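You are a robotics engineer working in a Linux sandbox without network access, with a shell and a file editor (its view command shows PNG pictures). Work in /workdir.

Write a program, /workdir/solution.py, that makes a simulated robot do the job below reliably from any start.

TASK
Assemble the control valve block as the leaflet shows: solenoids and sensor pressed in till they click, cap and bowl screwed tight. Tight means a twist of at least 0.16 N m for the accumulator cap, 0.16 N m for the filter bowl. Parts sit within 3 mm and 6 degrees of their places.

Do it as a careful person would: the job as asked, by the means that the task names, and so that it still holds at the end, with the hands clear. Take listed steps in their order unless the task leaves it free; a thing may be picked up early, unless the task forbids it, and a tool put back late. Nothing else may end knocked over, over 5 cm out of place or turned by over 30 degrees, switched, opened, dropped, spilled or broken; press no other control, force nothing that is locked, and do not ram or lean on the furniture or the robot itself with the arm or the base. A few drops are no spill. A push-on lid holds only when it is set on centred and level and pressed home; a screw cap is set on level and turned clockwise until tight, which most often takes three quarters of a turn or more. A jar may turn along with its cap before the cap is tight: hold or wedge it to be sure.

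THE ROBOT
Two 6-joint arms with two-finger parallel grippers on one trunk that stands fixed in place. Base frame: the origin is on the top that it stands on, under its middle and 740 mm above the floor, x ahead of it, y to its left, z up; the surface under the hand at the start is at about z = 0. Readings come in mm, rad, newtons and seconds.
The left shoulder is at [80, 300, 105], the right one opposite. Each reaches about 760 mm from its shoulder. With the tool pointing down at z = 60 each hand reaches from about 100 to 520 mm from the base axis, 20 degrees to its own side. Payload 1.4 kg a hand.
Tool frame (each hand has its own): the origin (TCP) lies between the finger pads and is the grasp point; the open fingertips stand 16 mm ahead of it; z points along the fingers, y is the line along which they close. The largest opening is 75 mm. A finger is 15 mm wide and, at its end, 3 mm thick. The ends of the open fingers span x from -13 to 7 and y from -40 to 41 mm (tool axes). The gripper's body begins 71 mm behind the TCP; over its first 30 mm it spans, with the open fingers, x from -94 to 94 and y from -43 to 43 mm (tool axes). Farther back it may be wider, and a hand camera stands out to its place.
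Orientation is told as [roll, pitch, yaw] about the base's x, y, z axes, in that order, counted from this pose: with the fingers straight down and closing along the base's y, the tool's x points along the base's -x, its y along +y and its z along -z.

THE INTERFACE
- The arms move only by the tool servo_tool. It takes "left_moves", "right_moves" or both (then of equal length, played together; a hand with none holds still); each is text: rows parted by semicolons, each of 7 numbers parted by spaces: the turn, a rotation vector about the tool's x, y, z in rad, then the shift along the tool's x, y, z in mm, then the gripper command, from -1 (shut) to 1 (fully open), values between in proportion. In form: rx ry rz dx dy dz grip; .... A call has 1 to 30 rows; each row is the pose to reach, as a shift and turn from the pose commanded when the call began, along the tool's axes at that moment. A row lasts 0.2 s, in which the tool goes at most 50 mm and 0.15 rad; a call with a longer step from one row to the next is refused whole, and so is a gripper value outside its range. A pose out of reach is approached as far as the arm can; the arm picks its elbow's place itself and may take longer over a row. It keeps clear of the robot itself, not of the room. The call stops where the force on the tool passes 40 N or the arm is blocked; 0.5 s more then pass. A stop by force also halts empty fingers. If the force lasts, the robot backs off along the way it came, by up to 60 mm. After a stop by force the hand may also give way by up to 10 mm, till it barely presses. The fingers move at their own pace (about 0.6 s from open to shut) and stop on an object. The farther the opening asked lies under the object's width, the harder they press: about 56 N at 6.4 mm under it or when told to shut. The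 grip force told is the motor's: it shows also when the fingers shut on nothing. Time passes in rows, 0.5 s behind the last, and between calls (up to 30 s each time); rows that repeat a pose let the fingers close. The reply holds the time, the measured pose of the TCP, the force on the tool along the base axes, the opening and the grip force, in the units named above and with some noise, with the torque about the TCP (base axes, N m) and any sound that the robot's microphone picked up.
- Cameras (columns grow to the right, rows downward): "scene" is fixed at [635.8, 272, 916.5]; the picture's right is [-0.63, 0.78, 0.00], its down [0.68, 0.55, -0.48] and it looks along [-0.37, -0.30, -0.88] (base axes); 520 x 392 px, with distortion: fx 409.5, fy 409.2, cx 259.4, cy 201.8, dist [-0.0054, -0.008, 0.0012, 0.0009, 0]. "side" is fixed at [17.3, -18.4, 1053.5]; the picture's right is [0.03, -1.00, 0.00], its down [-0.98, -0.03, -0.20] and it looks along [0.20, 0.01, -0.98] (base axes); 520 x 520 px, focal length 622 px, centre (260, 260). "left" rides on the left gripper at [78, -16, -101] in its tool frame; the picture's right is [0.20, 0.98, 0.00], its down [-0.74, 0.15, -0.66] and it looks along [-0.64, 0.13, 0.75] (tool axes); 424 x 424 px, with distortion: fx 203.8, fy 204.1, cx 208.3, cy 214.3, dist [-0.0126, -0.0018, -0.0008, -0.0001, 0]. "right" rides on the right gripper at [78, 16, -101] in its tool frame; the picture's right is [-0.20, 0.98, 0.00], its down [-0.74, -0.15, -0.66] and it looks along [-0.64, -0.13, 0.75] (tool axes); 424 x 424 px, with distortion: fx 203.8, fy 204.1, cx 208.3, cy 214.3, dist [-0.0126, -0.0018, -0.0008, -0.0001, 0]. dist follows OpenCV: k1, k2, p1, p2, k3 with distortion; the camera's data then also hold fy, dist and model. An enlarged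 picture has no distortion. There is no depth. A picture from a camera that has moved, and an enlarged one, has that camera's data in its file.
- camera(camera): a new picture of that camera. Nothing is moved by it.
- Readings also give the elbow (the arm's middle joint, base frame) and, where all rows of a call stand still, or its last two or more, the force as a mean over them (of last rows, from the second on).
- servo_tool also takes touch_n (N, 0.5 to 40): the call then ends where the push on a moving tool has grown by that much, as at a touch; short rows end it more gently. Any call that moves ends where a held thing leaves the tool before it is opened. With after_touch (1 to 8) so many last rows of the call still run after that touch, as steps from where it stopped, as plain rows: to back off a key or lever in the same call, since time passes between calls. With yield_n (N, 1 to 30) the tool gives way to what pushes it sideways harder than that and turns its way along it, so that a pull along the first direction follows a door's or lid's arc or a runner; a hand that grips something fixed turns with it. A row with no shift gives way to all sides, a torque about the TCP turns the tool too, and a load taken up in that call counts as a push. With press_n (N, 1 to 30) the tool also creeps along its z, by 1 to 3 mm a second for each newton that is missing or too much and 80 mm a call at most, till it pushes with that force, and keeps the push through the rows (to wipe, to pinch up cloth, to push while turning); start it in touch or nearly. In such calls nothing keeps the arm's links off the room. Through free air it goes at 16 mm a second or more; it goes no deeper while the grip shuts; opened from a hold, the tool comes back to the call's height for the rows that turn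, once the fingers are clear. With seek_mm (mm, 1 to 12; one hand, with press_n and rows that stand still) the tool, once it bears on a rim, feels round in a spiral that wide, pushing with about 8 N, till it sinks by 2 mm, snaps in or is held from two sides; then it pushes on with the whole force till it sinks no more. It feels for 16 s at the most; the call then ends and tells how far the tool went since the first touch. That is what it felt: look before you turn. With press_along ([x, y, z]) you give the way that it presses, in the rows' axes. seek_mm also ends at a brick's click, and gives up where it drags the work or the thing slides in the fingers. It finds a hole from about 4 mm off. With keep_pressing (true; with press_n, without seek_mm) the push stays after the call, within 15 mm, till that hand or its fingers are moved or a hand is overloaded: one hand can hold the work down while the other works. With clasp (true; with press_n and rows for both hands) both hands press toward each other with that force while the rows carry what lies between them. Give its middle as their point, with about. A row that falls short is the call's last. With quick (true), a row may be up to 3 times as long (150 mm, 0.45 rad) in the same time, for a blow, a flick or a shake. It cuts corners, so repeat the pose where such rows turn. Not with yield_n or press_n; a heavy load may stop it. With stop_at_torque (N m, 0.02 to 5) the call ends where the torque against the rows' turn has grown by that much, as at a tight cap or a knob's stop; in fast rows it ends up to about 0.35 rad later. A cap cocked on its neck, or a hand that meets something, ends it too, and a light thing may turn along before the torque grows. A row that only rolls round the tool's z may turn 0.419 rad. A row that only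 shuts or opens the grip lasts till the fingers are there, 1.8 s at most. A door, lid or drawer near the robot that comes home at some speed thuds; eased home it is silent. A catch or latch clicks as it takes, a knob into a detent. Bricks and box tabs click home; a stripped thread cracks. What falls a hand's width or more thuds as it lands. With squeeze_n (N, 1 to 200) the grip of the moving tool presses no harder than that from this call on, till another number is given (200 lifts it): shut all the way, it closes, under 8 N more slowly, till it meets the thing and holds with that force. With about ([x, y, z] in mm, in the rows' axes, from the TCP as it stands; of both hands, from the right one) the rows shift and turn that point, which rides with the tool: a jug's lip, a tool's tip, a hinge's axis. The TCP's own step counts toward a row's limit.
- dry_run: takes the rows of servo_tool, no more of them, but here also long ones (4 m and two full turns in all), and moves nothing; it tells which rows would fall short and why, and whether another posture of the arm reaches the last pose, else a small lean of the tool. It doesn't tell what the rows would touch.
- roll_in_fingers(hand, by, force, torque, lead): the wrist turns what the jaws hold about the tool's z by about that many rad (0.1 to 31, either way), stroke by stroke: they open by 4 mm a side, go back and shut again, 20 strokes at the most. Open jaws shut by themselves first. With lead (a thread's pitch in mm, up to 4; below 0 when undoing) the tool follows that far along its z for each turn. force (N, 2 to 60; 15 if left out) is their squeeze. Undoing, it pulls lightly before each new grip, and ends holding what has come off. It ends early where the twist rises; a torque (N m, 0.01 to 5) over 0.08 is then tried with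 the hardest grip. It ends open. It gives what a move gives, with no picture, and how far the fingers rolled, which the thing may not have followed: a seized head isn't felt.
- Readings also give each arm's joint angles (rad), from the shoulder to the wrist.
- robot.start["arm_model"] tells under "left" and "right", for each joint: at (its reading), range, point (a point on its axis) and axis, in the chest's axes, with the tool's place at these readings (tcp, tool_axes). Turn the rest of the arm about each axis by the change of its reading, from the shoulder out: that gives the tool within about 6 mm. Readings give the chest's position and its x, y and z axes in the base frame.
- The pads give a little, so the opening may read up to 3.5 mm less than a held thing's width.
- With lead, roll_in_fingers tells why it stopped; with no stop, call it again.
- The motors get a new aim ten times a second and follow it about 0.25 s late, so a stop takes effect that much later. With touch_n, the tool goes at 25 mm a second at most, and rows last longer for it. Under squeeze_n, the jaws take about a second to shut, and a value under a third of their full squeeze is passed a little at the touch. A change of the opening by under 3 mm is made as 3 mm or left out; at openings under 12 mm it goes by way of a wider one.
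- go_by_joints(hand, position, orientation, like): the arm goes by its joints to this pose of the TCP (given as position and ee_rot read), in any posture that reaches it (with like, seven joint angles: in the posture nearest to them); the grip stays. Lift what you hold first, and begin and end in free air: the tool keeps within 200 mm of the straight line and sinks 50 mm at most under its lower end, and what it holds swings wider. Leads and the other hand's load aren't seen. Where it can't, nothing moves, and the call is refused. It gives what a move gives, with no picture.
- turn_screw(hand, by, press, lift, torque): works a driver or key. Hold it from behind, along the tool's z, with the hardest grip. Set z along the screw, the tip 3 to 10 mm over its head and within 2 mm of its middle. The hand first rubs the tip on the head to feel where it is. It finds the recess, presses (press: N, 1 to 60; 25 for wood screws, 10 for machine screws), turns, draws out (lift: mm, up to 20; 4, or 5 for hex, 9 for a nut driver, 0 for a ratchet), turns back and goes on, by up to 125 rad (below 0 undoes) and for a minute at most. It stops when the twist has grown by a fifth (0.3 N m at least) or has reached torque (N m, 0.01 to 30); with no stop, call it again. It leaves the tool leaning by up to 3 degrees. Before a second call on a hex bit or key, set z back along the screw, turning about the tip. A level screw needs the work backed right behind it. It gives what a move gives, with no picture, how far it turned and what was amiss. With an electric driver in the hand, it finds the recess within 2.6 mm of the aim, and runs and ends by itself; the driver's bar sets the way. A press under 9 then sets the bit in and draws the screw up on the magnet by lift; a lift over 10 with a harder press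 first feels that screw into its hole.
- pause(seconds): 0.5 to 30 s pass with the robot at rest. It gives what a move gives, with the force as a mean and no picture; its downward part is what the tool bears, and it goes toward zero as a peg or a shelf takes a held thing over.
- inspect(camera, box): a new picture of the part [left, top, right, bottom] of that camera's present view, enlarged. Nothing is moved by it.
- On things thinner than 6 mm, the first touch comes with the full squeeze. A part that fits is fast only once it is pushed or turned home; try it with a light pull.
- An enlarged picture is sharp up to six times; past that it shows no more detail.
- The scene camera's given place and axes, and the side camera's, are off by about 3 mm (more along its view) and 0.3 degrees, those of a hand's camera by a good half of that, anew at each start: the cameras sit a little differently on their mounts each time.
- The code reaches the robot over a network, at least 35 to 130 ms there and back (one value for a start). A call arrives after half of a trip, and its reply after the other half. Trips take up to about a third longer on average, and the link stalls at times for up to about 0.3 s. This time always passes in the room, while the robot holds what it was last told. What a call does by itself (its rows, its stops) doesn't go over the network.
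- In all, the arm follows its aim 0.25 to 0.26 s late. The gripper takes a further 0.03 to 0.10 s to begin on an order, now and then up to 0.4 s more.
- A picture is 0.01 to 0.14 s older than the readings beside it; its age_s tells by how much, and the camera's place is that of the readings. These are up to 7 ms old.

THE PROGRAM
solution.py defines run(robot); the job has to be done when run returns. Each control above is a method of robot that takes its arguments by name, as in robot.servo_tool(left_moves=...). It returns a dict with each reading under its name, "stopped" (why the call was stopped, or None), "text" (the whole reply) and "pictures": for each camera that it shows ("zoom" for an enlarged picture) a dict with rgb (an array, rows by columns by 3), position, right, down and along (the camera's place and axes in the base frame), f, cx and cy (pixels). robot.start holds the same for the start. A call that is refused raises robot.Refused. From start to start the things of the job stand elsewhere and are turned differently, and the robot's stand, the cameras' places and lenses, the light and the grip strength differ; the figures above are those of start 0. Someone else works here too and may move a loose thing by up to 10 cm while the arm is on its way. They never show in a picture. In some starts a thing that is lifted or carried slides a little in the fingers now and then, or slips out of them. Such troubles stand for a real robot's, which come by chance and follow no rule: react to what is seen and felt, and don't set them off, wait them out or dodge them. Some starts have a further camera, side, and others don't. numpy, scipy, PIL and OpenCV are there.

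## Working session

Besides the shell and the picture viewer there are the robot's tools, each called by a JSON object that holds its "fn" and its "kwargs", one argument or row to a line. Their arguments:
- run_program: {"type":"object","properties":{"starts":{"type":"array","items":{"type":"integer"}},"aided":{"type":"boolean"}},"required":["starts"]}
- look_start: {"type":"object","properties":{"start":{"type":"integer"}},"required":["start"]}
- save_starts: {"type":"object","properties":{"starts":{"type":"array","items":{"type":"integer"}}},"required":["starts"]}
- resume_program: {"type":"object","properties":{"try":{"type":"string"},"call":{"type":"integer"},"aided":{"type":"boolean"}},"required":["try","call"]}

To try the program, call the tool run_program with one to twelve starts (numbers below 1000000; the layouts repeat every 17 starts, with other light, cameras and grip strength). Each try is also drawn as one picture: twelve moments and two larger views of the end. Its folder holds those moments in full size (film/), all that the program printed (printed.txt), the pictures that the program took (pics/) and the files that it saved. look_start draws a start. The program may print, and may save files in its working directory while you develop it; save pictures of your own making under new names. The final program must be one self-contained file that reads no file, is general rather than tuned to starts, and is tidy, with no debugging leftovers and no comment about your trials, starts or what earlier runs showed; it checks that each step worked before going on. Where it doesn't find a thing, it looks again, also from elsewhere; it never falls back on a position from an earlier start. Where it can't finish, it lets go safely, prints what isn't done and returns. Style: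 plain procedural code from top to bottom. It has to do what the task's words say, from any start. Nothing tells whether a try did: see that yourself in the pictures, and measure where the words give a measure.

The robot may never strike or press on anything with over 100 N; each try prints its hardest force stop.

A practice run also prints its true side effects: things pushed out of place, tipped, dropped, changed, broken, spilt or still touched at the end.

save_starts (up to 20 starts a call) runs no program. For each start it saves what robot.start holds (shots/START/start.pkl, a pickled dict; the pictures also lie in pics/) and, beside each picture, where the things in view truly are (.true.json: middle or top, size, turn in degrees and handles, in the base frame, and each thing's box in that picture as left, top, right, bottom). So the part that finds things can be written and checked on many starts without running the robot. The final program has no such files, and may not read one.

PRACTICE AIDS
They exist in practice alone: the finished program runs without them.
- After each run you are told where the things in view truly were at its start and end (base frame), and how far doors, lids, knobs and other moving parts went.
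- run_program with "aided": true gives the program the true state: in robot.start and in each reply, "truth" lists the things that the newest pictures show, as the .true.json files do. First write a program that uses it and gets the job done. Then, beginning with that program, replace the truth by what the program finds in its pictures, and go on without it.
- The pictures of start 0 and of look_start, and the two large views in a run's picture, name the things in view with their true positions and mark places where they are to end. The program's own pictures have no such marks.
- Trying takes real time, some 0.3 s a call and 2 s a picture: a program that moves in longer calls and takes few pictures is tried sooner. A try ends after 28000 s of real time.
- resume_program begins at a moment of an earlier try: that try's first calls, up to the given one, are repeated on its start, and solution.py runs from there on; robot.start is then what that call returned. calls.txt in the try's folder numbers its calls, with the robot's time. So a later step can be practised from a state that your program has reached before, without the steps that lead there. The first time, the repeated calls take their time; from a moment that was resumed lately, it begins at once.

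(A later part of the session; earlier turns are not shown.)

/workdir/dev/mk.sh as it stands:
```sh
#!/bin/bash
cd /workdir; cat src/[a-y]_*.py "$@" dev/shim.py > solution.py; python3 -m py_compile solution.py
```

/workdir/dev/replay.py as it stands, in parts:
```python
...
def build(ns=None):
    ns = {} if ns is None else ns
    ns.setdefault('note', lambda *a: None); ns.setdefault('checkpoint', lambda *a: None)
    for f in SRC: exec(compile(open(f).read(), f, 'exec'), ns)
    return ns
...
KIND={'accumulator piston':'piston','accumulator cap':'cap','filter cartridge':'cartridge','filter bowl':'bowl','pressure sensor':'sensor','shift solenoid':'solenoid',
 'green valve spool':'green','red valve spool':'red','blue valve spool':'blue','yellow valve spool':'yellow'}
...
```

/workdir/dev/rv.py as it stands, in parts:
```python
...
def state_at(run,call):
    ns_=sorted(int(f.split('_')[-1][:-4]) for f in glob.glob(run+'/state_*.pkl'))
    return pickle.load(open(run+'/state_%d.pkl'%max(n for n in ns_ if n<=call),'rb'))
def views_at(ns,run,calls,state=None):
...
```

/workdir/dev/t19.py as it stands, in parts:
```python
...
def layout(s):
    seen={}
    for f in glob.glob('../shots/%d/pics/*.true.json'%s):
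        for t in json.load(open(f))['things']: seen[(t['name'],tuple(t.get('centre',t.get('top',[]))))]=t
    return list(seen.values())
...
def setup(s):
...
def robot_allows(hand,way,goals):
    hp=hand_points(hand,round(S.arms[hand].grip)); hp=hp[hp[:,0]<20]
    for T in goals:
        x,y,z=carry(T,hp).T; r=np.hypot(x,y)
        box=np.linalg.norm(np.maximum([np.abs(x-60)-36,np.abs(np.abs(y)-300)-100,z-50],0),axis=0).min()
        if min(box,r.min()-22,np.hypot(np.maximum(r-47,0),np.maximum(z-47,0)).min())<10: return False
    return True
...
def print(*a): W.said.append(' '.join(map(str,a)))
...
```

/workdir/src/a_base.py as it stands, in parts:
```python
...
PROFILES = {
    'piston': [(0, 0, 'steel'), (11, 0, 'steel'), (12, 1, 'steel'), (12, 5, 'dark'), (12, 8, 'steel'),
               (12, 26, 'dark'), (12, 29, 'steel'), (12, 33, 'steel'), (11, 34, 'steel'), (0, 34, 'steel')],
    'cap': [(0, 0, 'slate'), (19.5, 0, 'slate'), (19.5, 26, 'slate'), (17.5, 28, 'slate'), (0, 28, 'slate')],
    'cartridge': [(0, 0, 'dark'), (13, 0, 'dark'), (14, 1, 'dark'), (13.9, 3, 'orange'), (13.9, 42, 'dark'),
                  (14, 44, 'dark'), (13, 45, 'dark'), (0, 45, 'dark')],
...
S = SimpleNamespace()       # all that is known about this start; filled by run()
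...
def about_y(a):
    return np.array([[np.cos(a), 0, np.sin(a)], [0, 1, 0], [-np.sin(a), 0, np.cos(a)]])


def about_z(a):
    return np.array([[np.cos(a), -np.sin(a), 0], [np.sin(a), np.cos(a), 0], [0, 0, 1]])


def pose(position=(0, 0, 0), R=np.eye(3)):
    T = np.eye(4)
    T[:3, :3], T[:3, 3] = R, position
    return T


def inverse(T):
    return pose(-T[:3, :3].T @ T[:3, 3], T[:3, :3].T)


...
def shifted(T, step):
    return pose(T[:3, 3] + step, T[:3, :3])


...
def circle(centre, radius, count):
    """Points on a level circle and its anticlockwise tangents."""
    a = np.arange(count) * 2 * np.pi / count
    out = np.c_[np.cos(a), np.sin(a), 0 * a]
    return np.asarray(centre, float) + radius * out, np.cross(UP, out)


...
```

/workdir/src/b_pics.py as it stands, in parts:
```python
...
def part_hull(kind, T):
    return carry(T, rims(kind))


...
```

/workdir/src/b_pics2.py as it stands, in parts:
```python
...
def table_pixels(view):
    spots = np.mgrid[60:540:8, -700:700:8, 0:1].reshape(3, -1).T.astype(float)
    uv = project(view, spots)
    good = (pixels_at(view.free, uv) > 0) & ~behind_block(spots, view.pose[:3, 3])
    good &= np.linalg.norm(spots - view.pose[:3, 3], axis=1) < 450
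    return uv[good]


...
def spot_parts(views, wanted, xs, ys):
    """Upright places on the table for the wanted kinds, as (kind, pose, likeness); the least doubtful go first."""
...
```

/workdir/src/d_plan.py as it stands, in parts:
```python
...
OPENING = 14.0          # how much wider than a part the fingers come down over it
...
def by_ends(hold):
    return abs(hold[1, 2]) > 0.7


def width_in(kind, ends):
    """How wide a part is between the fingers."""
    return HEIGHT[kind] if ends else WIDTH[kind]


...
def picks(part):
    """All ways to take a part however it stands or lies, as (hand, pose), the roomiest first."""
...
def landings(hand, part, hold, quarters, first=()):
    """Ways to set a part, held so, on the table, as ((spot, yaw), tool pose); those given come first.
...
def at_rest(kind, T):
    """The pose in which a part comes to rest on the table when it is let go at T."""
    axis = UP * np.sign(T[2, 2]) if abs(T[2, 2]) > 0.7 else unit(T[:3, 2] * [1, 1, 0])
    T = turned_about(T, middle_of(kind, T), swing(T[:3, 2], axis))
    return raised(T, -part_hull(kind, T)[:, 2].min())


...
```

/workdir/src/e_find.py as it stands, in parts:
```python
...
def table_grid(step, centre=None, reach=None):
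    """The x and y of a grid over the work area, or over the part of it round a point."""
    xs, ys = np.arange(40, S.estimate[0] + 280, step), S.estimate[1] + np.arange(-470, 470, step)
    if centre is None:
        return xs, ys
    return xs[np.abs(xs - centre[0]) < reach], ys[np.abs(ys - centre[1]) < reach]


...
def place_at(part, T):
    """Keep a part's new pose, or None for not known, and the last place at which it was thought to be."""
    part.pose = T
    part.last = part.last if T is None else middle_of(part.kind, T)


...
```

```bash
cd /workdir/dev; (timeout 560 python3 t19.py 0 9 0.3 0.5 2 > /tmp/k1.txt 2>&1 & timeout 560 python3 t19.py 9 17 0.3 0.5 2 > /tmp/k2.txt 2>&1; wait); cat /tmp/k1.txt /tmp/k2.txt
```

```text
0 left 0 rows 5244 28s drop cartridge [207.75 -78.38] | shift cartridge 0 | drop sensor [ 365.42 -212.47] | shift sensor 1 | shift sensor 0 | drop green [207.68  96.92] | shift green 0 | drop red [191.93 -28.23] | shift red 1 | shift red 0 | drop yellow [ 200.65 -131.47] | shift yellow 1 | shift yellow 0 | drop solenoid [187.26 -56.24] | shift solenoid 1 | shift solenoid 0 | drop solenoid [ 142.95 -100.67] | shift solenoid 0 | drop solenoid [ 416.22 -176.32] | shift solenoid 1 | shift solenoid 0
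1 left 0 rows 3411 18s drop green [215.89  20.79] | shift green 0 | drop blue [ 206.   -110.29] | shift blue 1 | shift blue 0 | drop yellow [ 207.11 -161.45] | shift yellow 0 | drop solenoid [180.56 -84.84] | shift solenoid 0
2 left 0 rows 4422 19s drop piston [413.47 188.4 ] | shift piston 0 | drop cartridge [462.87 -22.68] | shift cartridge 1 | shift cartridge 0 | drop bowl [424.99  37.74] | shift bowl 0 | drop green [214.85 153.46] | shift green 0 | drop red [213.63 143.28] | shift red 1 | shift red 0 | drop yellow [176.67 -67.17] | shift yellow 0 | drop solenoid [206.3  117.87] | shift solenoid 0 | drop solenoid [204.26  49.13] | shift solenoid 0
3 left 1 rows 2702 24s drop piston [417.19 256.87] | shift piston 1 | shift piston 0 | Trouble: the cartridge cannot be reached | FAILED cartridge at [124.48 227.52  22.5 ] | drop red [195.18 268.11] | shift red 1 | shift red 0
4 left 0 rows 4606 20s drop cap [421.59  11.32] | shift cap 1 | shift cap 0 | drop cartridge [426.53 -99.33] | shift cartridge 1 | shift cartridge 0 | drop sensor [ 409.46 -146.71] | shift sensor 1 | shift sensor 0 | drop blue [150.35 -89.97] | shift blue 1 | shift blue 0 | drop yellow [ 334.89 -233.74] | shift yellow 0 | drop solenoid [177.1  -37.65] | shift solenoid 0 | drop solenoid [ 268.5  -217.33] | shift solenoid 0
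5 left 0 rows 4795 23s drop piston [407.38  48.04] | shift piston 1 | shift piston 0 | drop cap [420.36  47.99] | shift cap 1 | shift cap 0 | drop cartridge [452.24  73.97] | shift cartridge 0 | drop red [394.84 100.05] | shift red 1 | shift red 0 | drop solenoid [191.38 123.84] | shift solenoid 1 | shift solenoid 0 | drop solenoid [154.91  20.91] | shift solenoid 1 | shift solenoid 0 | drop solenoid [202.07   4.69] | shift solenoid 1 | shift solenoid 0
6 left 1 rows 4378 26s drop piston [423.27 -68.52] | shift piston 1 | shift piston 0 | drop cap [377.84 -36.33] | shift cap 0 | drop cartridge [ 383.77 -107.89] | shift cartridge 1 | shift cartridge 0 | drop bowl [ 378.03 -112.85] | shift bowl 0 | drop sensor [ 386.73 -227.16] | shift sensor 1 | shift sensor 0 | drop green [134.55  26.18] | shift green 1 | shift green 0 | drop solenoid [ 146.69 -262.07] | Trouble: the solenoid cannot be reached | FAILED solenoid at [ 146.69 -262.07   14.25]
7 left 0 rows 4749 29s drop cap [461.67  10.94] | shift cap 0 | drop sensor [420.35 -26.79] | shift sensor 1 | shift sensor 0 | drop green [347.69 128.54] | shift green 0 | drop red [207.32 -26.4 ] | shift red 1 | shift red 0 | drop yellow [ 305.85 -225.95] | shift yellow 1 | shift yellow 0 | drop solenoid [180.09 -51.29] | shift solenoid 0 | drop solenoid [ 155.67 -140.21] | shift solenoid 1 | shift solenoid 0
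8 left 0 rows 3362 12s drop sensor [476.34 -86.93] | shift sensor 1 | shift sensor 0 | drop red [194.87 -67.83] | shift red 1 | shift red 0 | drop yellow [197.36 -71.77] | shift yellow 1 | shift yellow 0
9 left 0 rows 4659 23s drop piston [338.58 207.05] | shift piston 1 | shift piston 0 | drop blue [210.26 -43.08] | shift blue 0 | drop yellow [217.16 -55.22] | shift yellow 1 | shift yellow 0 | drop solenoid [154.75 194.92] | shift solenoid 0 | drop solenoid [156.93  22.5 ] | shift solenoid 0 | drop solenoid [198.98  74.02] | shift solenoid 1 | shift solenoid 0 | drop solenoid [ 273.64 -133.61] | shift solenoid 1 | shift solenoid 0
10 left 0 rows 4221 19s drop cartridge [457.73 -97.22] | shift cartridge 1 | shift cartridge 0 | drop bowl [ 467.81 -139.32] | shift bowl 0 | drop sensor [ 415.43 -313.01] | shift sensor 1 | shift sensor 0 | drop red [182.01 -67.08] | shift red 1 | shift red 0 | drop blue [ 166.13 -105.78] | shift blue 0
11 left 0 rows 5117 29s drop piston [460.05 287.29] | shift piston 0 | drop cap [460.84 305.68] | shift cap 1 | shift cap 0 | drop cartridge [213.41 245.37] | shift cartridge 0 | drop bowl [457.   184.85] | shift bowl 1 | shift bowl 0 | drop green [279.43 408.01] | shift green 1 | shift green 0 | drop red [208.26 271.75] | shift red 1 | shift red 0 | drop yellow [412.4  109.47] | shift yellow 1 | shift yellow 0 | drop solenoid [191.84 210.17] | shift solenoid 0 | drop solenoid [279.34  38.44] | shift solenoid 0
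12 left 0 rows 3447 17s drop piston [341.34  15.39] | shift piston 0 | drop bowl [ 417.34 -209.32] | shift bowl 1 | shift bowl 0 | drop sensor [ 450.94 -185.35] | shift sensor 1 | shift sensor 0 | drop red [ 177.9  -126.65] | shift red 0
13 left 0 rows 5531 43s drop cap [326.09 107.27] | shift cap 1 | shift cap 0 | drop bowl [ 472.28 -122.84] | shift bowl 1 | shift bowl 0 | drop sensor [ 412.82 -194.59] | shift sensor 0 | drop green [189.78 -14.71] | shift green 1 | shift green 0 | drop red [202.31  -0.66] | shift red 1 | shift red 0 | drop blue [148.47 -98.2 ] | shift blue 1 | shift blue 0 | drop yellow [ 409.63 -192.87] | shift yellow 1 | shift yellow 0 | drop solenoid [199.7 155.7] | shift solenoid 0 | drop solenoid [181.92  19.61] | shift solenoid 1 | shift solenoid 0
14 left 0 rows 4179 23s drop cartridge [422.44 -83.17] | shift cartridge 0 | drop green [214.91 -40.62] | shift green 1 | shift green 0 | drop red [292.66 106.85] | shift red 1 | shift red 0 | drop solenoid [222.18  97.55] | shift solenoid 1 | shift solenoid 0 | drop solenoid [125.38 -72.61] | shift solenoid 1 | shift solenoid 0
15 left 0 rows 4416 21s drop piston [349.01 235.08] | shift piston 1 | shift piston 0 | drop cap [347.09 215.32] | shift cap 0 | drop cartridge [446.95  24.86] | shift cartridge 0 | drop red [173.98  -4.52] | shift red 1 | shift red 0 | drop solenoid [160.67 108.1 ] | shift solenoid 1 | shift solenoid 0 | drop solenoid [152.73  43.27] | shift solenoid 0 | drop solenoid [197.58 110.54] | shift solenoid 0
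16 left 0 rows 5015 22s drop bowl [447.71 135.46] | shift bowl 0 | drop sensor [312.94 -57.35] | shift sensor 0 | drop green [201.34 210.51] | shift green 1 | shift green 0 | drop red [185.14 152.94] | shift red 1 | shift red 0 | drop blue [207.33  46.25] | shift blue 0 | drop solenoid [202.55 254.48] | shift solenoid 1 | shift solenoid 0 | drop solenoid [175.29 154.59] | shift solenoid 0 | drop solenoid [194.9   95.92] | shift solenoid 1 | shift solenoid 0
```

```bash
cd /workdir/dev; cat t30.py
```

```text
from rv import *
ns=build(); globals().update(ns)
vars(S).update(state_at('/workdir/runs/023_start57',456)); 
part=[p for p in S.parts if p.kind=='sensor'][0]; place_at(part,pose((130.5,-250,0))); seat=seat_of(*STEPS[4]); seat.part=part
np.set_printoptions(precision=2,suppress=True,linewidth=200)
print(S.estimate[21:27])
cyl=posts(skip=part)
for hand in HANDS:
  for lean in np.arange(-0.8,1.0,0.15):
    s=''
    for yaw in np.arange(-2.4,2.41,0.2):
        T=stance(hand,np.array([130.5,-250,23]),yaw,lean)
        m=[reach_margin(hand,raised(T,h)) for h in (0,15,31)]
        r=min(hand_gap(hand,raised(T,h),32,cyl) for h in (0,15,31))
        s+='.' if m[0]<0.02 else 'k' if min(m)<0.02 else 'c' if r<0.5 else '#'
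    print('%5.2f'%lean,s)
for hand,T in picks(part):
    hold=inverse(T)@part.pose
    print(hand,joint_angles(hand,T),'lean %.2f'%np.arctan2(-hold[0,2],-hold[2,2]),len(list(islice(landings(hand,part,hold,0),48))))
```

```bash
cd /workdir/dev; cat > t38.py <<'E'
"""map of fetchable places round the right base: t38.py kind lying"""
import t19,sys
from t19 import *
kind=sys.argv[1]; lying=int(sys.argv[2]); t19.rng=np.random.default_rng(0)
P=builtins.print
for x in range(50,200,15):
    s=''
    for y in range(-150,-460,-15):
        setup(0); part=[p for p in S.parts if p.kind==kind][0]; S.parts=[part]; S.holders=np.zeros((0,3)); S.estimate[:2]=310,100
        T=at_rest(kind,pose((x,y,0),about_z(t19.rng.uniform(0,7))@about_y(np.pi/2))) if lying else pose((x,y,0))
        place_at(part,T); part.true=T
        h=part_hull(kind,T)
        if np.max([np.abs(h[:,0]-60)-36,np.abs(h[:,1]+300)-100],0).min()<1: s+='B'; continue
        w=0; ok='.'
        for hand,pick in picks(part):
            S.arms[hand].grip=width_in(kind,by_ends(inverse(pick)@T))+OPENING; ok='g'
            if robot_allows(hand,None,[pick]+[shifted(pick,st) for st in circle((0,0,-2),5,6)[0]]):
                ok='l'
                if any(next(landings(hand,part,inverse(pick)@T,q),None) for q in ((0,1) if lying else (0,))): ok='#' if hand=='right' else 'L'; break
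        s+=ok
    P('%4d'%x,s,flush=True)
E
(python3 t38.py solenoid 0 > /tmp/m1.txt; python3 t38.py cap 0 >> /tmp/m1.txt) & (python3 t38.py solenoid 1 > /tmp/m2.txt; python3 t38.py green 0 >> /tmp/m2.txt); wait; paste /tmp/m1.txt /tmp/m2.txt
```

```text
  50 LLgBBBBBBBBBBBBBBBg##	  50 B#gBBBBBBBBBBBBBBBB##
  65 LLgBBBBBBBBBBBBBBBg##	  65 LBBBBBBBBBBBBBBBBBB#g
  80 L#gBBBBBBBBBBBBBBB###	  80 g#gBBBBBBBBBBBBBBBBB#
  95 L##BBBBBBBBBBBBBBB###	  95 g#BLBBBBBBBBBBBBB#g##
 110 L###BBBBBBBBBBBBB####	 110 L###Lg####.#.###BB##B
 125 L#######......g#g####	 125 LL###B####B####BB##g#
 140 LL####L#####gg#######	 140 LLL#gB#.gB#g#BB###B##
 155 LLLLL##L#############	 155 L#L##L####L##########
 170 LLLLLL###############	 170 LLLL#L###############
 185 LLLLLLLLLL###########	 185 LLLLL#L##############
  50 L#BBBBBBBBBBBBBBBBB##	  50 LLgBBBBBBBBBBBBBBBg##
  65 L#BBBBBBBBBBBBBBBBB##	  65 LLgBBBBBBBBBBBBBBBg##
  80 L#BBBBBBBBBBBBBBBBB##	  80 #LgBBBBBBBBBBBBBBB###
  95 ##BBBBBBBBBBBBBBBBB##	  95 LLLBBBBBBBBBBBBBBB###
 110 ###BBBBBBBBBBBBBBB###	 110 LL#gggg.........gg###
 125 ########......gg#####	 125 LL#######...gg#g#####
 140 LL##########gg#######	 140 LLLL#LL##############
 155 LLL###L##############	 155 LLLLLL###############
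 170 LLLLL################	 170 LLLLLLL##############
 185 LLLLLLLLL############	 185 LLLLLLLLLLLL#########
```

```bash
cd /workdir/dev; cat > t39.py <<'E'
"""spot_parts on logged surveys against the layouts' truth"""
from rv import *
import t19
ns=build(); globals().update(ns)
for run in sys.argv[1:]:
    st=sorted(int(f.split('_')[-1][:-4]) for f in glob.glob(run+'/state_*.pkl'))[1]
    vs=views_at(ns,run,list(range(8,st+1)),state_at(run,st)); S.parts=[]
    views=[v for v in vs.values() if len(table_pixels(v))>60]
    truth=[(KIND[t['name']],np.array(t['centre'][:2],float)) for t in t19.layout(int(run.split('start')[-1])%17) if t['name'] in KIND]
    t0=time.time(); out=[]; low=1
    for kind,T,merit in spot_parts(views,list(PROFILES)+['solenoid']*3,*table_grid(3)):
        d=min([np.linalg.norm(T[:2,3]-c) for k,c in truth if k==kind]+[999]); low=min(low,merit)
        if d>7: out.append('%s %s %.2f off %.0f'%(kind,T[:2,3].round(),merit,d))
    print(run[8:],len(truth),'lowest %.2f'%low,'%.1fs'%(time.time()-t0),out,flush=True)
E
(python3 t39.py ../runs/029_start5* ../runs/023_start3* ../runs/020_start[23]* > /tmp/i1.txt 2>&1 &  python3 t39.py ../runs/029_start[67]* ../runs/023_start[45]* ../runs/019* > /tmp/i2.txt 2>&1; wait); cat /tmp/i1.txt /tmp/i2.txt
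```

```text
Still running in the background as job /tmp/bash_jobs.1000/014b821d8ab7 (pid 8016).
```

```bash
sleep 30; cat /tmp/i1.txt /tmp/i2.txt; top -bn1 | head -12
```

```text
029_start52 13 lowest 0.32 28.6s ['green [385. 228.] 0.49 off 7', 'red [253. 273.] 0.41 off 7', 'yellow [253. 234.] 0.32 off 7']
029_start53 13 lowest 0.37 32.9s ['cartridge [523. 366.] 0.52 off 7', 'green [442.  96.] 0.53 off 7', 'cap [439.  45.] 0.46 off 7', 'piston [175. 159.] 0.37 off 7', 'sensor [175.  48.] 0.38 off 8']
029_start54 13 lowest 0.33 29.1s []
029_start55 13 lowest 0.35 35.2s []
029_start59 13 lowest 0.27 45.3s ['solenoid [ 235. -267.] 0.51 off 7', 'solenoid [ 328. -321.] 0.46 off 9', 'solenoid [ 316. -261.] 0.42 off 8']
023_start34 13 lowest 0.29 43.7s []
023_start37 13 lowest 0.35 60.7s []
023_start39 13 lowest 0.35 55.5s []
020_start25 13 lowest 0.21 56.2s []
020_start27 13 lowest 0.39 51.1s []
020_start29 13 lowest 0.35 56.4s ['cartridge [445. 212.] 0.57 off 15', 'bowl [433. 131.] 0.60 off 15', 'solenoid [ 439. -229.] 0.52 off 15', 'blue [325. 113.] 0.51 off 15', 'green [ 400. -151.] 0.52 off 15', 'cap [130.  74.] 0.56 off 15', 'solenoid [ 112. -166.] 0.49 off 13', 'red [247. 182.] 0.42 off 15', 'yellow [247. 140.] 0.40 off 14', 'piston [ 97. 188.] 0.46 off 14', 'solenoid [ 157. -433.] 0.51 off 12', 'sensor [ 241. -364.] 0.45 off 11']
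020_start30 13 lowest 0.35 39.5s []
020_start32 13 lowest 0.37 53.5s ['bowl [463. 144.] 0.63 off 10', 'cartridge [469.  51.] 0.59 off 11', 'cap [445. 354.] 0.52 off 12', 'solenoid [211.  87.] 0.49 off 10', 'solenoid [ 124. -144.] 0.53 off 12', 'blue [ 340. -153.] 0.47 off 12', 'red [274. 375.] 0.46 off 14', 'yellow [271. 336.] 0.43 off 11', 'solenoid [ 322. -102.] 0.42 off 12', 'solenoid [ 478. -219.] 0.42 off 16', 'green [148. 435.] 0.40 off 13', 'piston [364. 249.] 0.39 off 11', 'sensor [244.   3.] 0.37 off 11']
029_start61 13 lowest 0.33 34.6s []
029_start62 13 lowest 0.39 28.7s []
029_start63 13 lowest 0.34 35.8s ['cartridge [445. 211.] 0.61 off 15', 'bowl [433. 130.] 0.60 off 15', 'solenoid [ 439. -230.] 0.53 off 14', 'cap [130.  73.] 0.58 off 14', 'green [ 403. -152.] 0.53 off 12', 'blue [325. 109.] 0.49 off 14', 'solenoid [ 112. -167.] 0.51 off 13', 'red [244. 178.] 0.48 off 16', 'yellow [244. 139.] 0.44 off 16', 'solenoid [ 157. -434.] 0.51 off 12', 'piston [ 97. 187.] 0.47 off 14', 'sensor [ 238. -368.] 0.34 off 13']
029_start64 13 lowest 0.38 31.7s []
029_start66 13 lowest 0.34 46.0s ['cartridge [469.  51.] 0.59 off 11', 'bowl [463. 144.] 0.61 off 10', 'red [274. 375.] 0.52 off 14', 'yellow [274. 336.] 0.50 off 14', 'solenoid [211.  87.] 0.50 off 10', 'cap [445. 354.] 0.49 off 12', 'solenoid [ 478. -219.] 0.46 off 16', 'solenoid [ 124. -144.] 0.48 off 12', 'solenoid [ 322. -102.] 0.45 off 12', 'blue [ 340. -153.] 0.43 off 12', 'green [148. 438.] 0.41 off 13', 'piston [361. 246.] 0.34 off 8', 'sensor [244.   0.] 0.37 off 11']
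029_start67 13 lowest 0.34 56.1s []
029_start74 13 lowest 0.42 81.6s []
023_start41 13 lowest 0.35 42.1s ['bowl [430. -37.] 0.61 off 10', 'cartridge [367. 194.] 0.54 off 10', 'solenoid [ 406. -136.] 0.52 off 9', 'solenoid [ 316. -349.] 0.55 off 9', 'blue [193.  29.] 0.52 off 11', 'cap [133.  53.] 0.54 off 9', 'solenoid [ 139. -226.] 0.50 off 11', 'solenoid [ 481. -358.] 0.49 off 8', 'green [424. 218.] 0.42 off 11', 'sensor [ 451. -217.] 0.48 off 9', 'red [250. 278.] 0.42 off 10', 'yellow [250. 233.] 0.42 off 10', 'piston [436. 269.] 0.35 off 8']
023_start43 13 lowest 0.40 46.6s []
023_start46 13 lowest 0.41 49.2s ['bowl [433. 130.] 0.62 off 15', 'cartridge [445. 211.] 0.58 off 15', 'solenoid [ 439. -230.] 0.54 off 14', 'green [ 400. -152.] 0.58 off 15', 'cap [130.  73.] 0.55 off 14', 'blue [325. 112.] 0.47 off 15', 'solenoid [ 472. -395.] 0.45 off 9', 'solenoid [ 157. -434.] 0.51 off 12', 'solenoid [ 112. -167.] 0.48 off 13', 'red [244. 178.] 0.43 off 16', 'yellow [244. 139.] 0.41 off 16', 'piston [ 97. 187.] 0.44 off 14', 'sensor [ 238. -368.] 0.42 off 13']
023_start48 13 lowest 0.39 55.8s []
023_start57 13 lowest 0.41 51.6s ['solenoid [ 220. -438.] 0.52 off 7']
019_start18 13 lowest 0.41 47.1s ['green [385. 229.] 0.50 off 7']
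top - 05:35:48 up  8:52,  0 users,  load average: 2.39, 2.12, 1.54
Tasks: 85 total, 4 running, 81 sleep, 0 d-sleep, 0 stopped, 0 zombie
%Cpu(s): 97.7 us,  2.3 sy,  0.0 ni,  0.0 id,  0.0 wa,  0.0 hi,  0.0 si,  0.0 st 
MiB Mem :   3984.7 total,   2376.6 free,   1023.5 used,    834.0 buff/cache     
MiB Swap:      0.0 total,      0.0 free,      0.0 used.   2961.2 avail Mem 

  PID USER      PR  NI    VIRT    RES    SHR S  %CPU  %MEM     TIME+ COMMAND
 8020 agent     20   0  782080 391400  49572 R  99.0   9.6   8:39.32 python3.13
 8021 agent     20   0  740828 350644  49668 R  99.0   8.6   8:45.26 python3.13
   43 root      21   1       0      0      0 R   4.9   0.0   0:01.77 khugepaged
    1 root      10 -10   66040  13920   9900 S   0.0   0.3   2:16.45 process_a+
    2 root      20   0       0      0      0 S   0.0   0.0   0:00.01 kthreadd
```

```bash
cd /workdir; pkill -f t39.py; sh dev/mk.sh; python3 dev/final.py /tmp/final.py
```

```text
unused top: ['run']
unused local search_rings {'merit'}
unused local sight_block {'eye', 'T'}
undefined attempt {'tries'}
unused attrs {None} 1952 lines
```

{"fn": "run_program", "kwargs": {
  "starts": [52,63,61,74]
}}

```text
start 52: the program ran to its end; ended at 1124 s after 829 calls; force stops 0; side effects: none; picture: runs/031_start52/film.png
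truly, at the start (base frame, mm): green valve spool middle [392.0, 228.0, 28.0], turned 86.0 degrees; red valve spool middle [260.0, 275.0, 32.0], turned -90.0 degrees; blue valve spool middle [181.0, -50.0, 28.0], turned 37.0 degrees; yellow valve spool middle [260.0, 235.0, 32.0], turned -90.0 degrees; accumulator piston middle [440.0, -107.0, 17.0], turned -96.0 degrees; filter cartridge middle [477.0, 26.0, 23.0], turned 7.0 degrees; shift solenoid middle [131.0, -43.0, 27.0], turned 178.0 degrees; shift solenoid middle [186.0, 6.0, 27.0], turned -8.0 degrees; shift solenoid middle [300.0, -247.0, 27.0], turned 148.0 degrees; shift solenoid middle [431.0, -25.0, 27.0], turned 94.0 degrees; accumulator cap middle [154.0, 283.0, 14.0], turned 144.0 degrees; filter bowl middle [126.0, 19.0, 26.0], turned 81.0 degrees; pressure sensor middle [167.0, -238.0, 22.0], turned 153.0 degrees; small seal box middle [635.0, -470.0, 24.0], turned -92.0 degrees; small seal bin middle [653.0, -470.0, 38.0], turned -91.0 degrees; leaflet middle [639.0, 20.0, 133.0], turned -99.0 degrees
truly, at the end (base frame, mm): green valve spool middle [278.0, 31.0, 44.0], turned 47.0 degrees; red valve spool middle [278.0, -23.0, 44.0], turned -146.0 degrees; blue valve spool middle [278.0, -77.0, 44.0], turned 73.0 degrees; yellow valve spool middle [278.0, -131.0, 44.0], turned -144.0 degrees; accumulator piston middle [340.0, 25.0, 61.0], turned -72.0 degrees; filter cartridge middle [340.0, -58.0, 79.0], turned 9.0 degrees; shift solenoid middle [278.0, -23.0, 77.0], turned -169.0 degrees; shift solenoid middle [278.0, 31.0, 77.0], turned 8.0 degrees; shift solenoid middle [278.0, -131.0, 77.0], turned -153.0 degrees; shift solenoid middle [278.0, -77.0, 77.0], turned 61.0 degrees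; accumulator cap middle [340.0, 25.0, 70.0], turned 146.0 degrees; filter bowl middle [340.0, -58.0, 82.0], turned -8.0 degrees; pressure sensor middle [340.0, -132.0, 66.0], turned 77.0 degrees; small seal box middle [635.0, -470.0, 24.0], turned -92.0 degrees; small plug box middle [635.0, -600.0, 24.0], turned -90.0 degrees; small seal bin middle [653.0, -470.0, 38.0], turned -91.0 degrees
All parts are fitted.

start 63: the program ran to its end; ended at 1192 s after 874 calls; force stops 0; side effects: none; picture: runs/031_start63/film.png
truly, at the start (base frame, mm): green valve spool middle [415.0, -155.0, 28.0], turned -47.0 degrees; red valve spool middle [260.0, 175.0, 32.0], turned -90.0 degrees; blue valve spool middle [339.0, 106.0, 28.0], turned -38.0 degrees; yellow valve spool middle [260.0, 135.0, 32.0], turned -90.0 degrees; accumulator piston middle [111.0, 185.0, 17.0], turned 35.0 degrees; filter cartridge middle [459.0, 206.0, 23.0], turned 4.0 degrees; shift solenoid middle [125.0, -168.0, 27.0], turned 163.0 degrees; shift solenoid middle [481.0, -398.0, 27.0], turned -70.0 degrees; shift solenoid middle [169.0, -434.0, 27.0], turned 96.0 degrees; shift solenoid middle [453.0, -234.0, 27.0], turned 59.0 degrees; accumulator cap middle [144.0, 69.0, 14.0], turned 139.0 degrees; filter bowl middle [447.0, 125.0, 26.0], turned 25.0 degrees; pressure sensor middle [251.0, -370.0, 22.0], turned 98.0 degrees; leaflet middle [633.0, -130.0, 133.0], turned -82.0 degrees; small seal box middle [635.0, -570.0, 24.0], turned -92.0 degrees; small seal bin middle [653.0, -570.0, 38.0], turned -91.0 degrees
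truly, at the end (base frame, mm): green valve spool middle [278.0, -69.0, 44.0], turned -23.0 degrees; red valve spool middle [278.0, -123.0, 44.0], turned -125.0 degrees; blue valve spool middle [278.0, -177.0, 44.0], turned -65.0 degrees; yellow valve spool middle [278.0, -231.0, 44.0], turned -139.0 degrees; accumulator piston middle [340.0, -75.0, 61.0], turned 17.0 degrees; filter cartridge middle [340.0, -158.0, 79.0], turned -40.0 degrees; shift solenoid middle [278.0, -69.0, 77.0], turned 160.0 degrees; shift solenoid middle [278.0, -231.0, 77.0], turned 13.0 degrees; shift solenoid middle [278.0, -177.0, 77.0], turned -120.0 degrees; shift solenoid middle [278.0, -123.0, 77.0], turned 90.0 degrees; accumulator cap middle [340.0, -75.0, 70.0], turned 100.0 degrees; filter bowl middle [340.0, -158.0, 82.0], turned 5.0 degrees; pressure sensor middle [340.0, -232.0, 66.0], turned 166.0 degrees; small seal box middle [635.0, -570.0, 24.0], turned -92.0 degrees; small seal bin middle [653.0, -570.0, 38.0], turned -91.0 degrees
Trouble: the cartridge is not where it was
All parts are fitted.

start 61: the program ran to its end; ended at 1283 s after 890 calls; force stops 0; side effects: none; picture: runs/031_start61/film.png
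truly, at the start (base frame, mm): green valve spool middle [232.0, 125.0, 28.0], turned 71.0 degrees; red valve spool middle [260.0, 175.0, 32.0], turned -90.0 degrees; blue valve spool middle [420.0, -9.0, 28.0], turned 155.0 degrees; yellow valve spool middle [260.0, 135.0, 32.0], turned -90.0 degrees; accumulator piston middle [175.0, -98.0, 17.0], turned 144.0 degrees; filter cartridge middle [87.0, 26.0, 23.0], turned -35.0 degrees; shift solenoid middle [161.0, -205.0, 27.0], turned 106.0 degrees; shift solenoid middle [91.0, -455.0, 27.0], turned 106.0 degrees; shift solenoid middle [322.0, -325.0, 27.0], turned -52.0 degrees; shift solenoid middle [376.0, -519.0, 27.0], turned 36.0 degrees; accumulator cap middle [73.0, -95.0, 14.0], turned 4.0 degrees; filter bowl middle [358.0, 110.0, 26.0], turned -156.0 degrees; pressure sensor middle [232.0, -388.0, 22.0], turned -117.0 degrees; leaflet middle [602.0, -66.0, 133.0], turned -78.0 degrees; small seal box middle [635.0, -570.0, 24.0], turned -92.0 degrees; small seal bin middle [653.0, -570.0, 38.0], turned -91.0 degrees
truly, at the end (base frame, mm): green valve spool middle [278.0, -69.0, 44.0], turned -4.0 degrees; red valve spool middle [278.0, -123.0, 44.0], turned -118.0 degrees; blue valve spool middle [278.0, -177.0, 44.0], turned 167.0 degrees; yellow valve spool middle [278.0, -231.0, 44.0], turned -146.0 degrees; accumulator piston middle [340.0, -75.0, 61.0], turned 124.0 degrees; filter cartridge middle [340.0, -158.0, 79.0], turned 33.0 degrees; shift solenoid middle [278.0, -69.0, 77.0], turned 125.0 degrees; shift solenoid middle [278.0, -177.0, 77.0], turned -91.0 degrees; shift solenoid middle [278.0, -123.0, 77.0], turned -34.0 degrees; shift solenoid middle [278.0, -231.0, 77.0], turned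 138.0 degrees; accumulator cap middle [340.0, -75.0, 70.0], turned -29.0 degrees; filter bowl middle [340.0, -158.0, 82.0], turned 178.0 degrees; pressure sensor middle [340.0, -232.0, 66.0], turned -51.0 degrees; small seal box middle [635.0, -570.0, 24.0], turned -92.0 degrees; small seal bin middle [653.0, -570.0, 38.0], turned -91.0 degrees
Trouble: the cap is not where it was
Trouble: the green is not where it was
All parts are fitted.

start 74: the program ran to its end; ended at 1315 s after 884 calls; force stops 0; side effects: none; picture: runs/031_start74/film.png
truly, at the start (base frame, mm): green valve spool middle [373.0, -29.0, 28.0], turned 106.0 degrees; red valve spool middle [210.0, 225.0, 32.0], turned -90.0 degrees; blue valve spool middle [154.0, 59.0, 28.0], turned 123.0 degrees; yellow valve spool middle [210.0, 185.0, 32.0], turned -90.0 degrees; accumulator piston middle [382.0, -189.0, 17.0], turned -16.0 degrees; filter cartridge middle [356.0, 70.0, 23.0], turned 48.0 degrees; shift solenoid middle [213.0, -439.0, 27.0], turned 33.0 degrees; shift solenoid middle [372.0, -107.0, 27.0], turned 106.0 degrees; shift solenoid middle [70.0, -131.0, 27.0], turned 172.0 degrees; shift solenoid middle [223.0, -310.0, 27.0], turned -68.0 degrees; accumulator cap middle [92.0, 79.0, 14.0], turned -29.0 degrees; filter bowl middle [350.0, 185.0, 26.0], turned -160.0 degrees; pressure sensor middle [127.0, -250.0, 22.0], turned 3.0 degrees; leaflet middle [563.0, -163.0, 133.0], turned -105.0 degrees; small seal box middle [585.0, -520.0, 24.0], turned -92.0 degrees; small seal bin middle [603.0, -520.0, 38.0], turned -91.0 degrees
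truly, at the end (base frame, mm): green valve spool middle [228.0, -19.0, 44.0], turned 89.0 degrees; red valve spool middle [228.0, -73.0, 44.0], turned -110.0 degrees; blue valve spool middle [228.0, -127.0, 44.0], turned 94.0 degrees; yellow valve spool middle [228.0, -181.0, 44.0], turned -127.0 degrees; accumulator piston middle [290.0, -25.0, 61.0], turned 15.0 degrees; filter cartridge middle [290.0, -108.0, 79.0], turned 54.0 degrees; shift solenoid middle [228.0, -181.0, 77.0], turned 164.0 degrees; shift solenoid middle [228.0, -19.0, 77.0], turned 143.0 degrees; shift solenoid middle [228.0, -73.0, 77.0], turned -158.0 degrees; shift solenoid middle [228.0, -127.0, 77.0], turned 22.0 degrees; accumulator cap middle [290.0, -25.0, 70.0], turned -37.0 degrees; filter bowl middle [290.0, -108.0, 82.0], turned 161.0 degrees; pressure sensor middle [290.0, -182.0, 66.0], turned -31.0 degrees; small seal box middle [585.0, -520.0, 24.0], turned -92.0 degrees; small seal bin middle [603.0, -520.0, 38.0], turned -91.0 degrees; small plug box middle [585.0, -650.0, 24.0], turned -90.0 degrees
All parts are fitted.
```

```bash
cd /workdir; ls; wc -l src/* solution.py; cat /tmp/bash_jobs.1000/014b821d8ab7/stdout | tail -30; ls runs | tail -20
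```

```text
__pycache__
dev
pics
runs
shots
solution.py
src
start0
   292 src/a_base.py
   241 src/b_pics.py
   309 src/b_pics2.py
   158 src/c_move.py
   333 src/d_plan.py
   245 src/e_find.py
   399 src/f_work.py
  2011 solution.py
  3988 total
029_start52 13 lowest 0.32 28.6s ['green [385. 228.] 0.49 off 7', 'red [253. 273.] 0.41 off 7', 'yellow [253. 234.] 0.32 off 7']
029_start53 13 lowest 0.37 32.9s ['cartridge [523. 366.] 0.52 off 7', 'green [442.  96.] 0.53 off 7', 'cap [439.  45.] 0.46 off 7', 'piston [175. 159.] 0.37 off 7', 'sensor [175.  48.] 0.38 off 8']
029_start54 13 lowest 0.33 29.1s []
029_start55 13 lowest 0.35 35.2s []
029_start59 13 lowest 0.27 45.3s ['solenoid [ 235. -267.] 0.51 off 7', 'solenoid [ 328. -321.] 0.46 off 9', 'solenoid [ 316. -261.] 0.42 off 8']
023_start34 13 lowest 0.29 43.7s []
023_start37 13 lowest 0.35 60.7s []
023_start39 13 lowest 0.35 55.5s []
020_start25 13 lowest 0.21 56.2s []
020_start27 13 lowest 0.39 51.1s []
020_start29 13 lowest 0.35 56.4s ['cartridge [445. 212.] 0.57 off 15', 'bowl [433. 131.] 0.60 off 15', 'solenoid [ 439. -229.] 0.52 off 15', 'blue [325. 113.] 0.51 off 15', 'green [ 400. -151.] 0.52 off 15', 'cap [130.  74.] 0.56 off 15', 'solenoid [ 112. -166.] 0.49 off 13', 'red [247. 182.] 0.42 off 15', 'yellow [247. 140.] 0.40 off 14', 'piston [ 97. 188.] 0.46 off 14', 'solenoid [ 157. -433.] 0.51 off 12', 'sensor [ 241. -364.] 0.45 off 11']
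020_start30 13 lowest 0.35 39.5s []
020_start32 13 lowest 0.37 53.5s ['bowl [463. 144.] 0.63 off 10', 'cartridge [469.  51.] 0.59 off 11', 'cap [445. 354.] 0.52 off 12', 'solenoid [211.  87.] 0.49 off 10', 'solenoid [ 124. -144.] 0.53 off 12', 'blue [ 340. -153.] 0.47 off 12', 'red [274. 375.] 0.46 off 14', 'yellow [271. 336.] 0.43 off 11', 'solenoid [ 322. -102.] 0.42 off 12', 'solenoid [ 478. -219.] 0.42 off 16', 'green [148. 435.] 0.40 off 13', 'piston [364. 249.] 0.39 off 11', 'sensor [244.   3.] 0.37 off 11']
029_start61 13 lowest 0.33 34.6s []
029_start62 13 lowest 0.39 28.7s []
029_start63 13 lowest 0.34 35.8s ['cartridge [445. 211.] 0.61 off 15', 'bowl [433. 130.] 0.60 off 15', 'solenoid [ 439. -230.] 0.53 off 14', 'cap [130.  73.] 0.58 off 14', 'green [ 403. -152.] 0.53 off 12', 'blue [325. 109.] 0.49 off 14', 'solenoid [ 112. -167.] 0.51 off 13', 'red [244. 178.] 0.48 off 16', 'yellow [244. 139.] 0.44 off 16', 'solenoid [ 157. -434.] 0.51 off 12', 'piston [ 97. 187.] 0.47 off 14', 'sensor [ 238. -368.] 0.34 off 13']
029_start64 13 lowest 0.38 31.7s []
029_start66 13 lowest 0.34 46.0s ['cartridge [469.  51.] 0.59 off 11', 'bowl [463. 144.] 0.61 off 10', 'red [274. 375.] 0.52 off 14', 'yellow [274. 336.] 0.50 off 14', 'solenoid [211.  87.] 0.50 off 10', 'cap [445. 354.] 0.49 off 12', 'solenoid [ 478. -219.] 0.46 off 16', 'solenoid [ 124. -144.] 0.48 off 12', 'solenoid [ 322. -102.] 0.45 off 12', 'blue [ 340. -153.] 0.43 off 12', 'green [148. 438.] 0.41 off 13', 'piston [361. 246.] 0.34 off 8', 'sensor [244.   0.] 0.37 off 11']
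029_start67 13 lowest 0.34 56.1s []
029_start74 13 lowest 0.42 81.6s []
023_start41 13 lowest 0.35 42.1s ['bowl [430. -37.] 0.61 off 10', 'cartridge [367. 194.] 0.54 off 10', 'solenoid [ 406. -136.] 0.52 off 9', 'solenoid [ 316. -349.] 0.55 off 9', 'blue [193.  29.] 0.52 off 11', 'cap [133.  53.] 0.54 off 9', 'solenoid [ 139. -226.] 0.50 off 11', 'solenoid [ 481. -358.] 0.49 off 8', 'green [424. 218.] 0.42 off 11', 'sensor [ 451. -217.] 0.48 off 9', 'red [250. 278.] 0.42 off 10', 'yellow [250. 233.] 0.42 off 10', 'piston [436. 269.] 0.35 off 8']
023_start43 13 lowest 0.40 46.6s []
023_start46 13 lowest 0.41 49.2s ['bowl [433. 130.] 0.62 off 15', 'cartridge [445. 211.] 0.58 off 15', 'solenoid [ 439. -230.] 0.54 off 14', 'green [ 400. -152.] 0.58 off 15', 'cap [130.  73.] 0.55 off 14', 'blue [325. 112.] 0.47 off 15', 'solenoid [ 472. -395.] 0.45 off 9', 'solenoid [ 157. -434.] 0.51 off 12', 'solenoid [ 112. -167.] 0.48 off 13', 'red [244. 178.] 0.43 off 16', 'yellow [244. 139.] 0.41 off 16', 'piston [ 97. 187.] 0.44 off 14', 'sensor [ 238. -368.] 0.42 off 13']
023_start48 13 lowest 0.39 55.8s []
023_start57 13 lowest 0.41 51.6s ['solenoid [ 220. -438.] 0.52 off 7']
019_start18 13 lowest 0.41 47.1s ['green [385. 229.] 0.50 off 7']
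026_start57
027_start57
028_start57
029_start52
029_start53
029_start54
029_start55
029_start59
029_start61
029_start62
029_start63
029_start64
029_start66
029_start67
029_start74
030_start0
031_start52
031_start61
031_start63
031_start74
```

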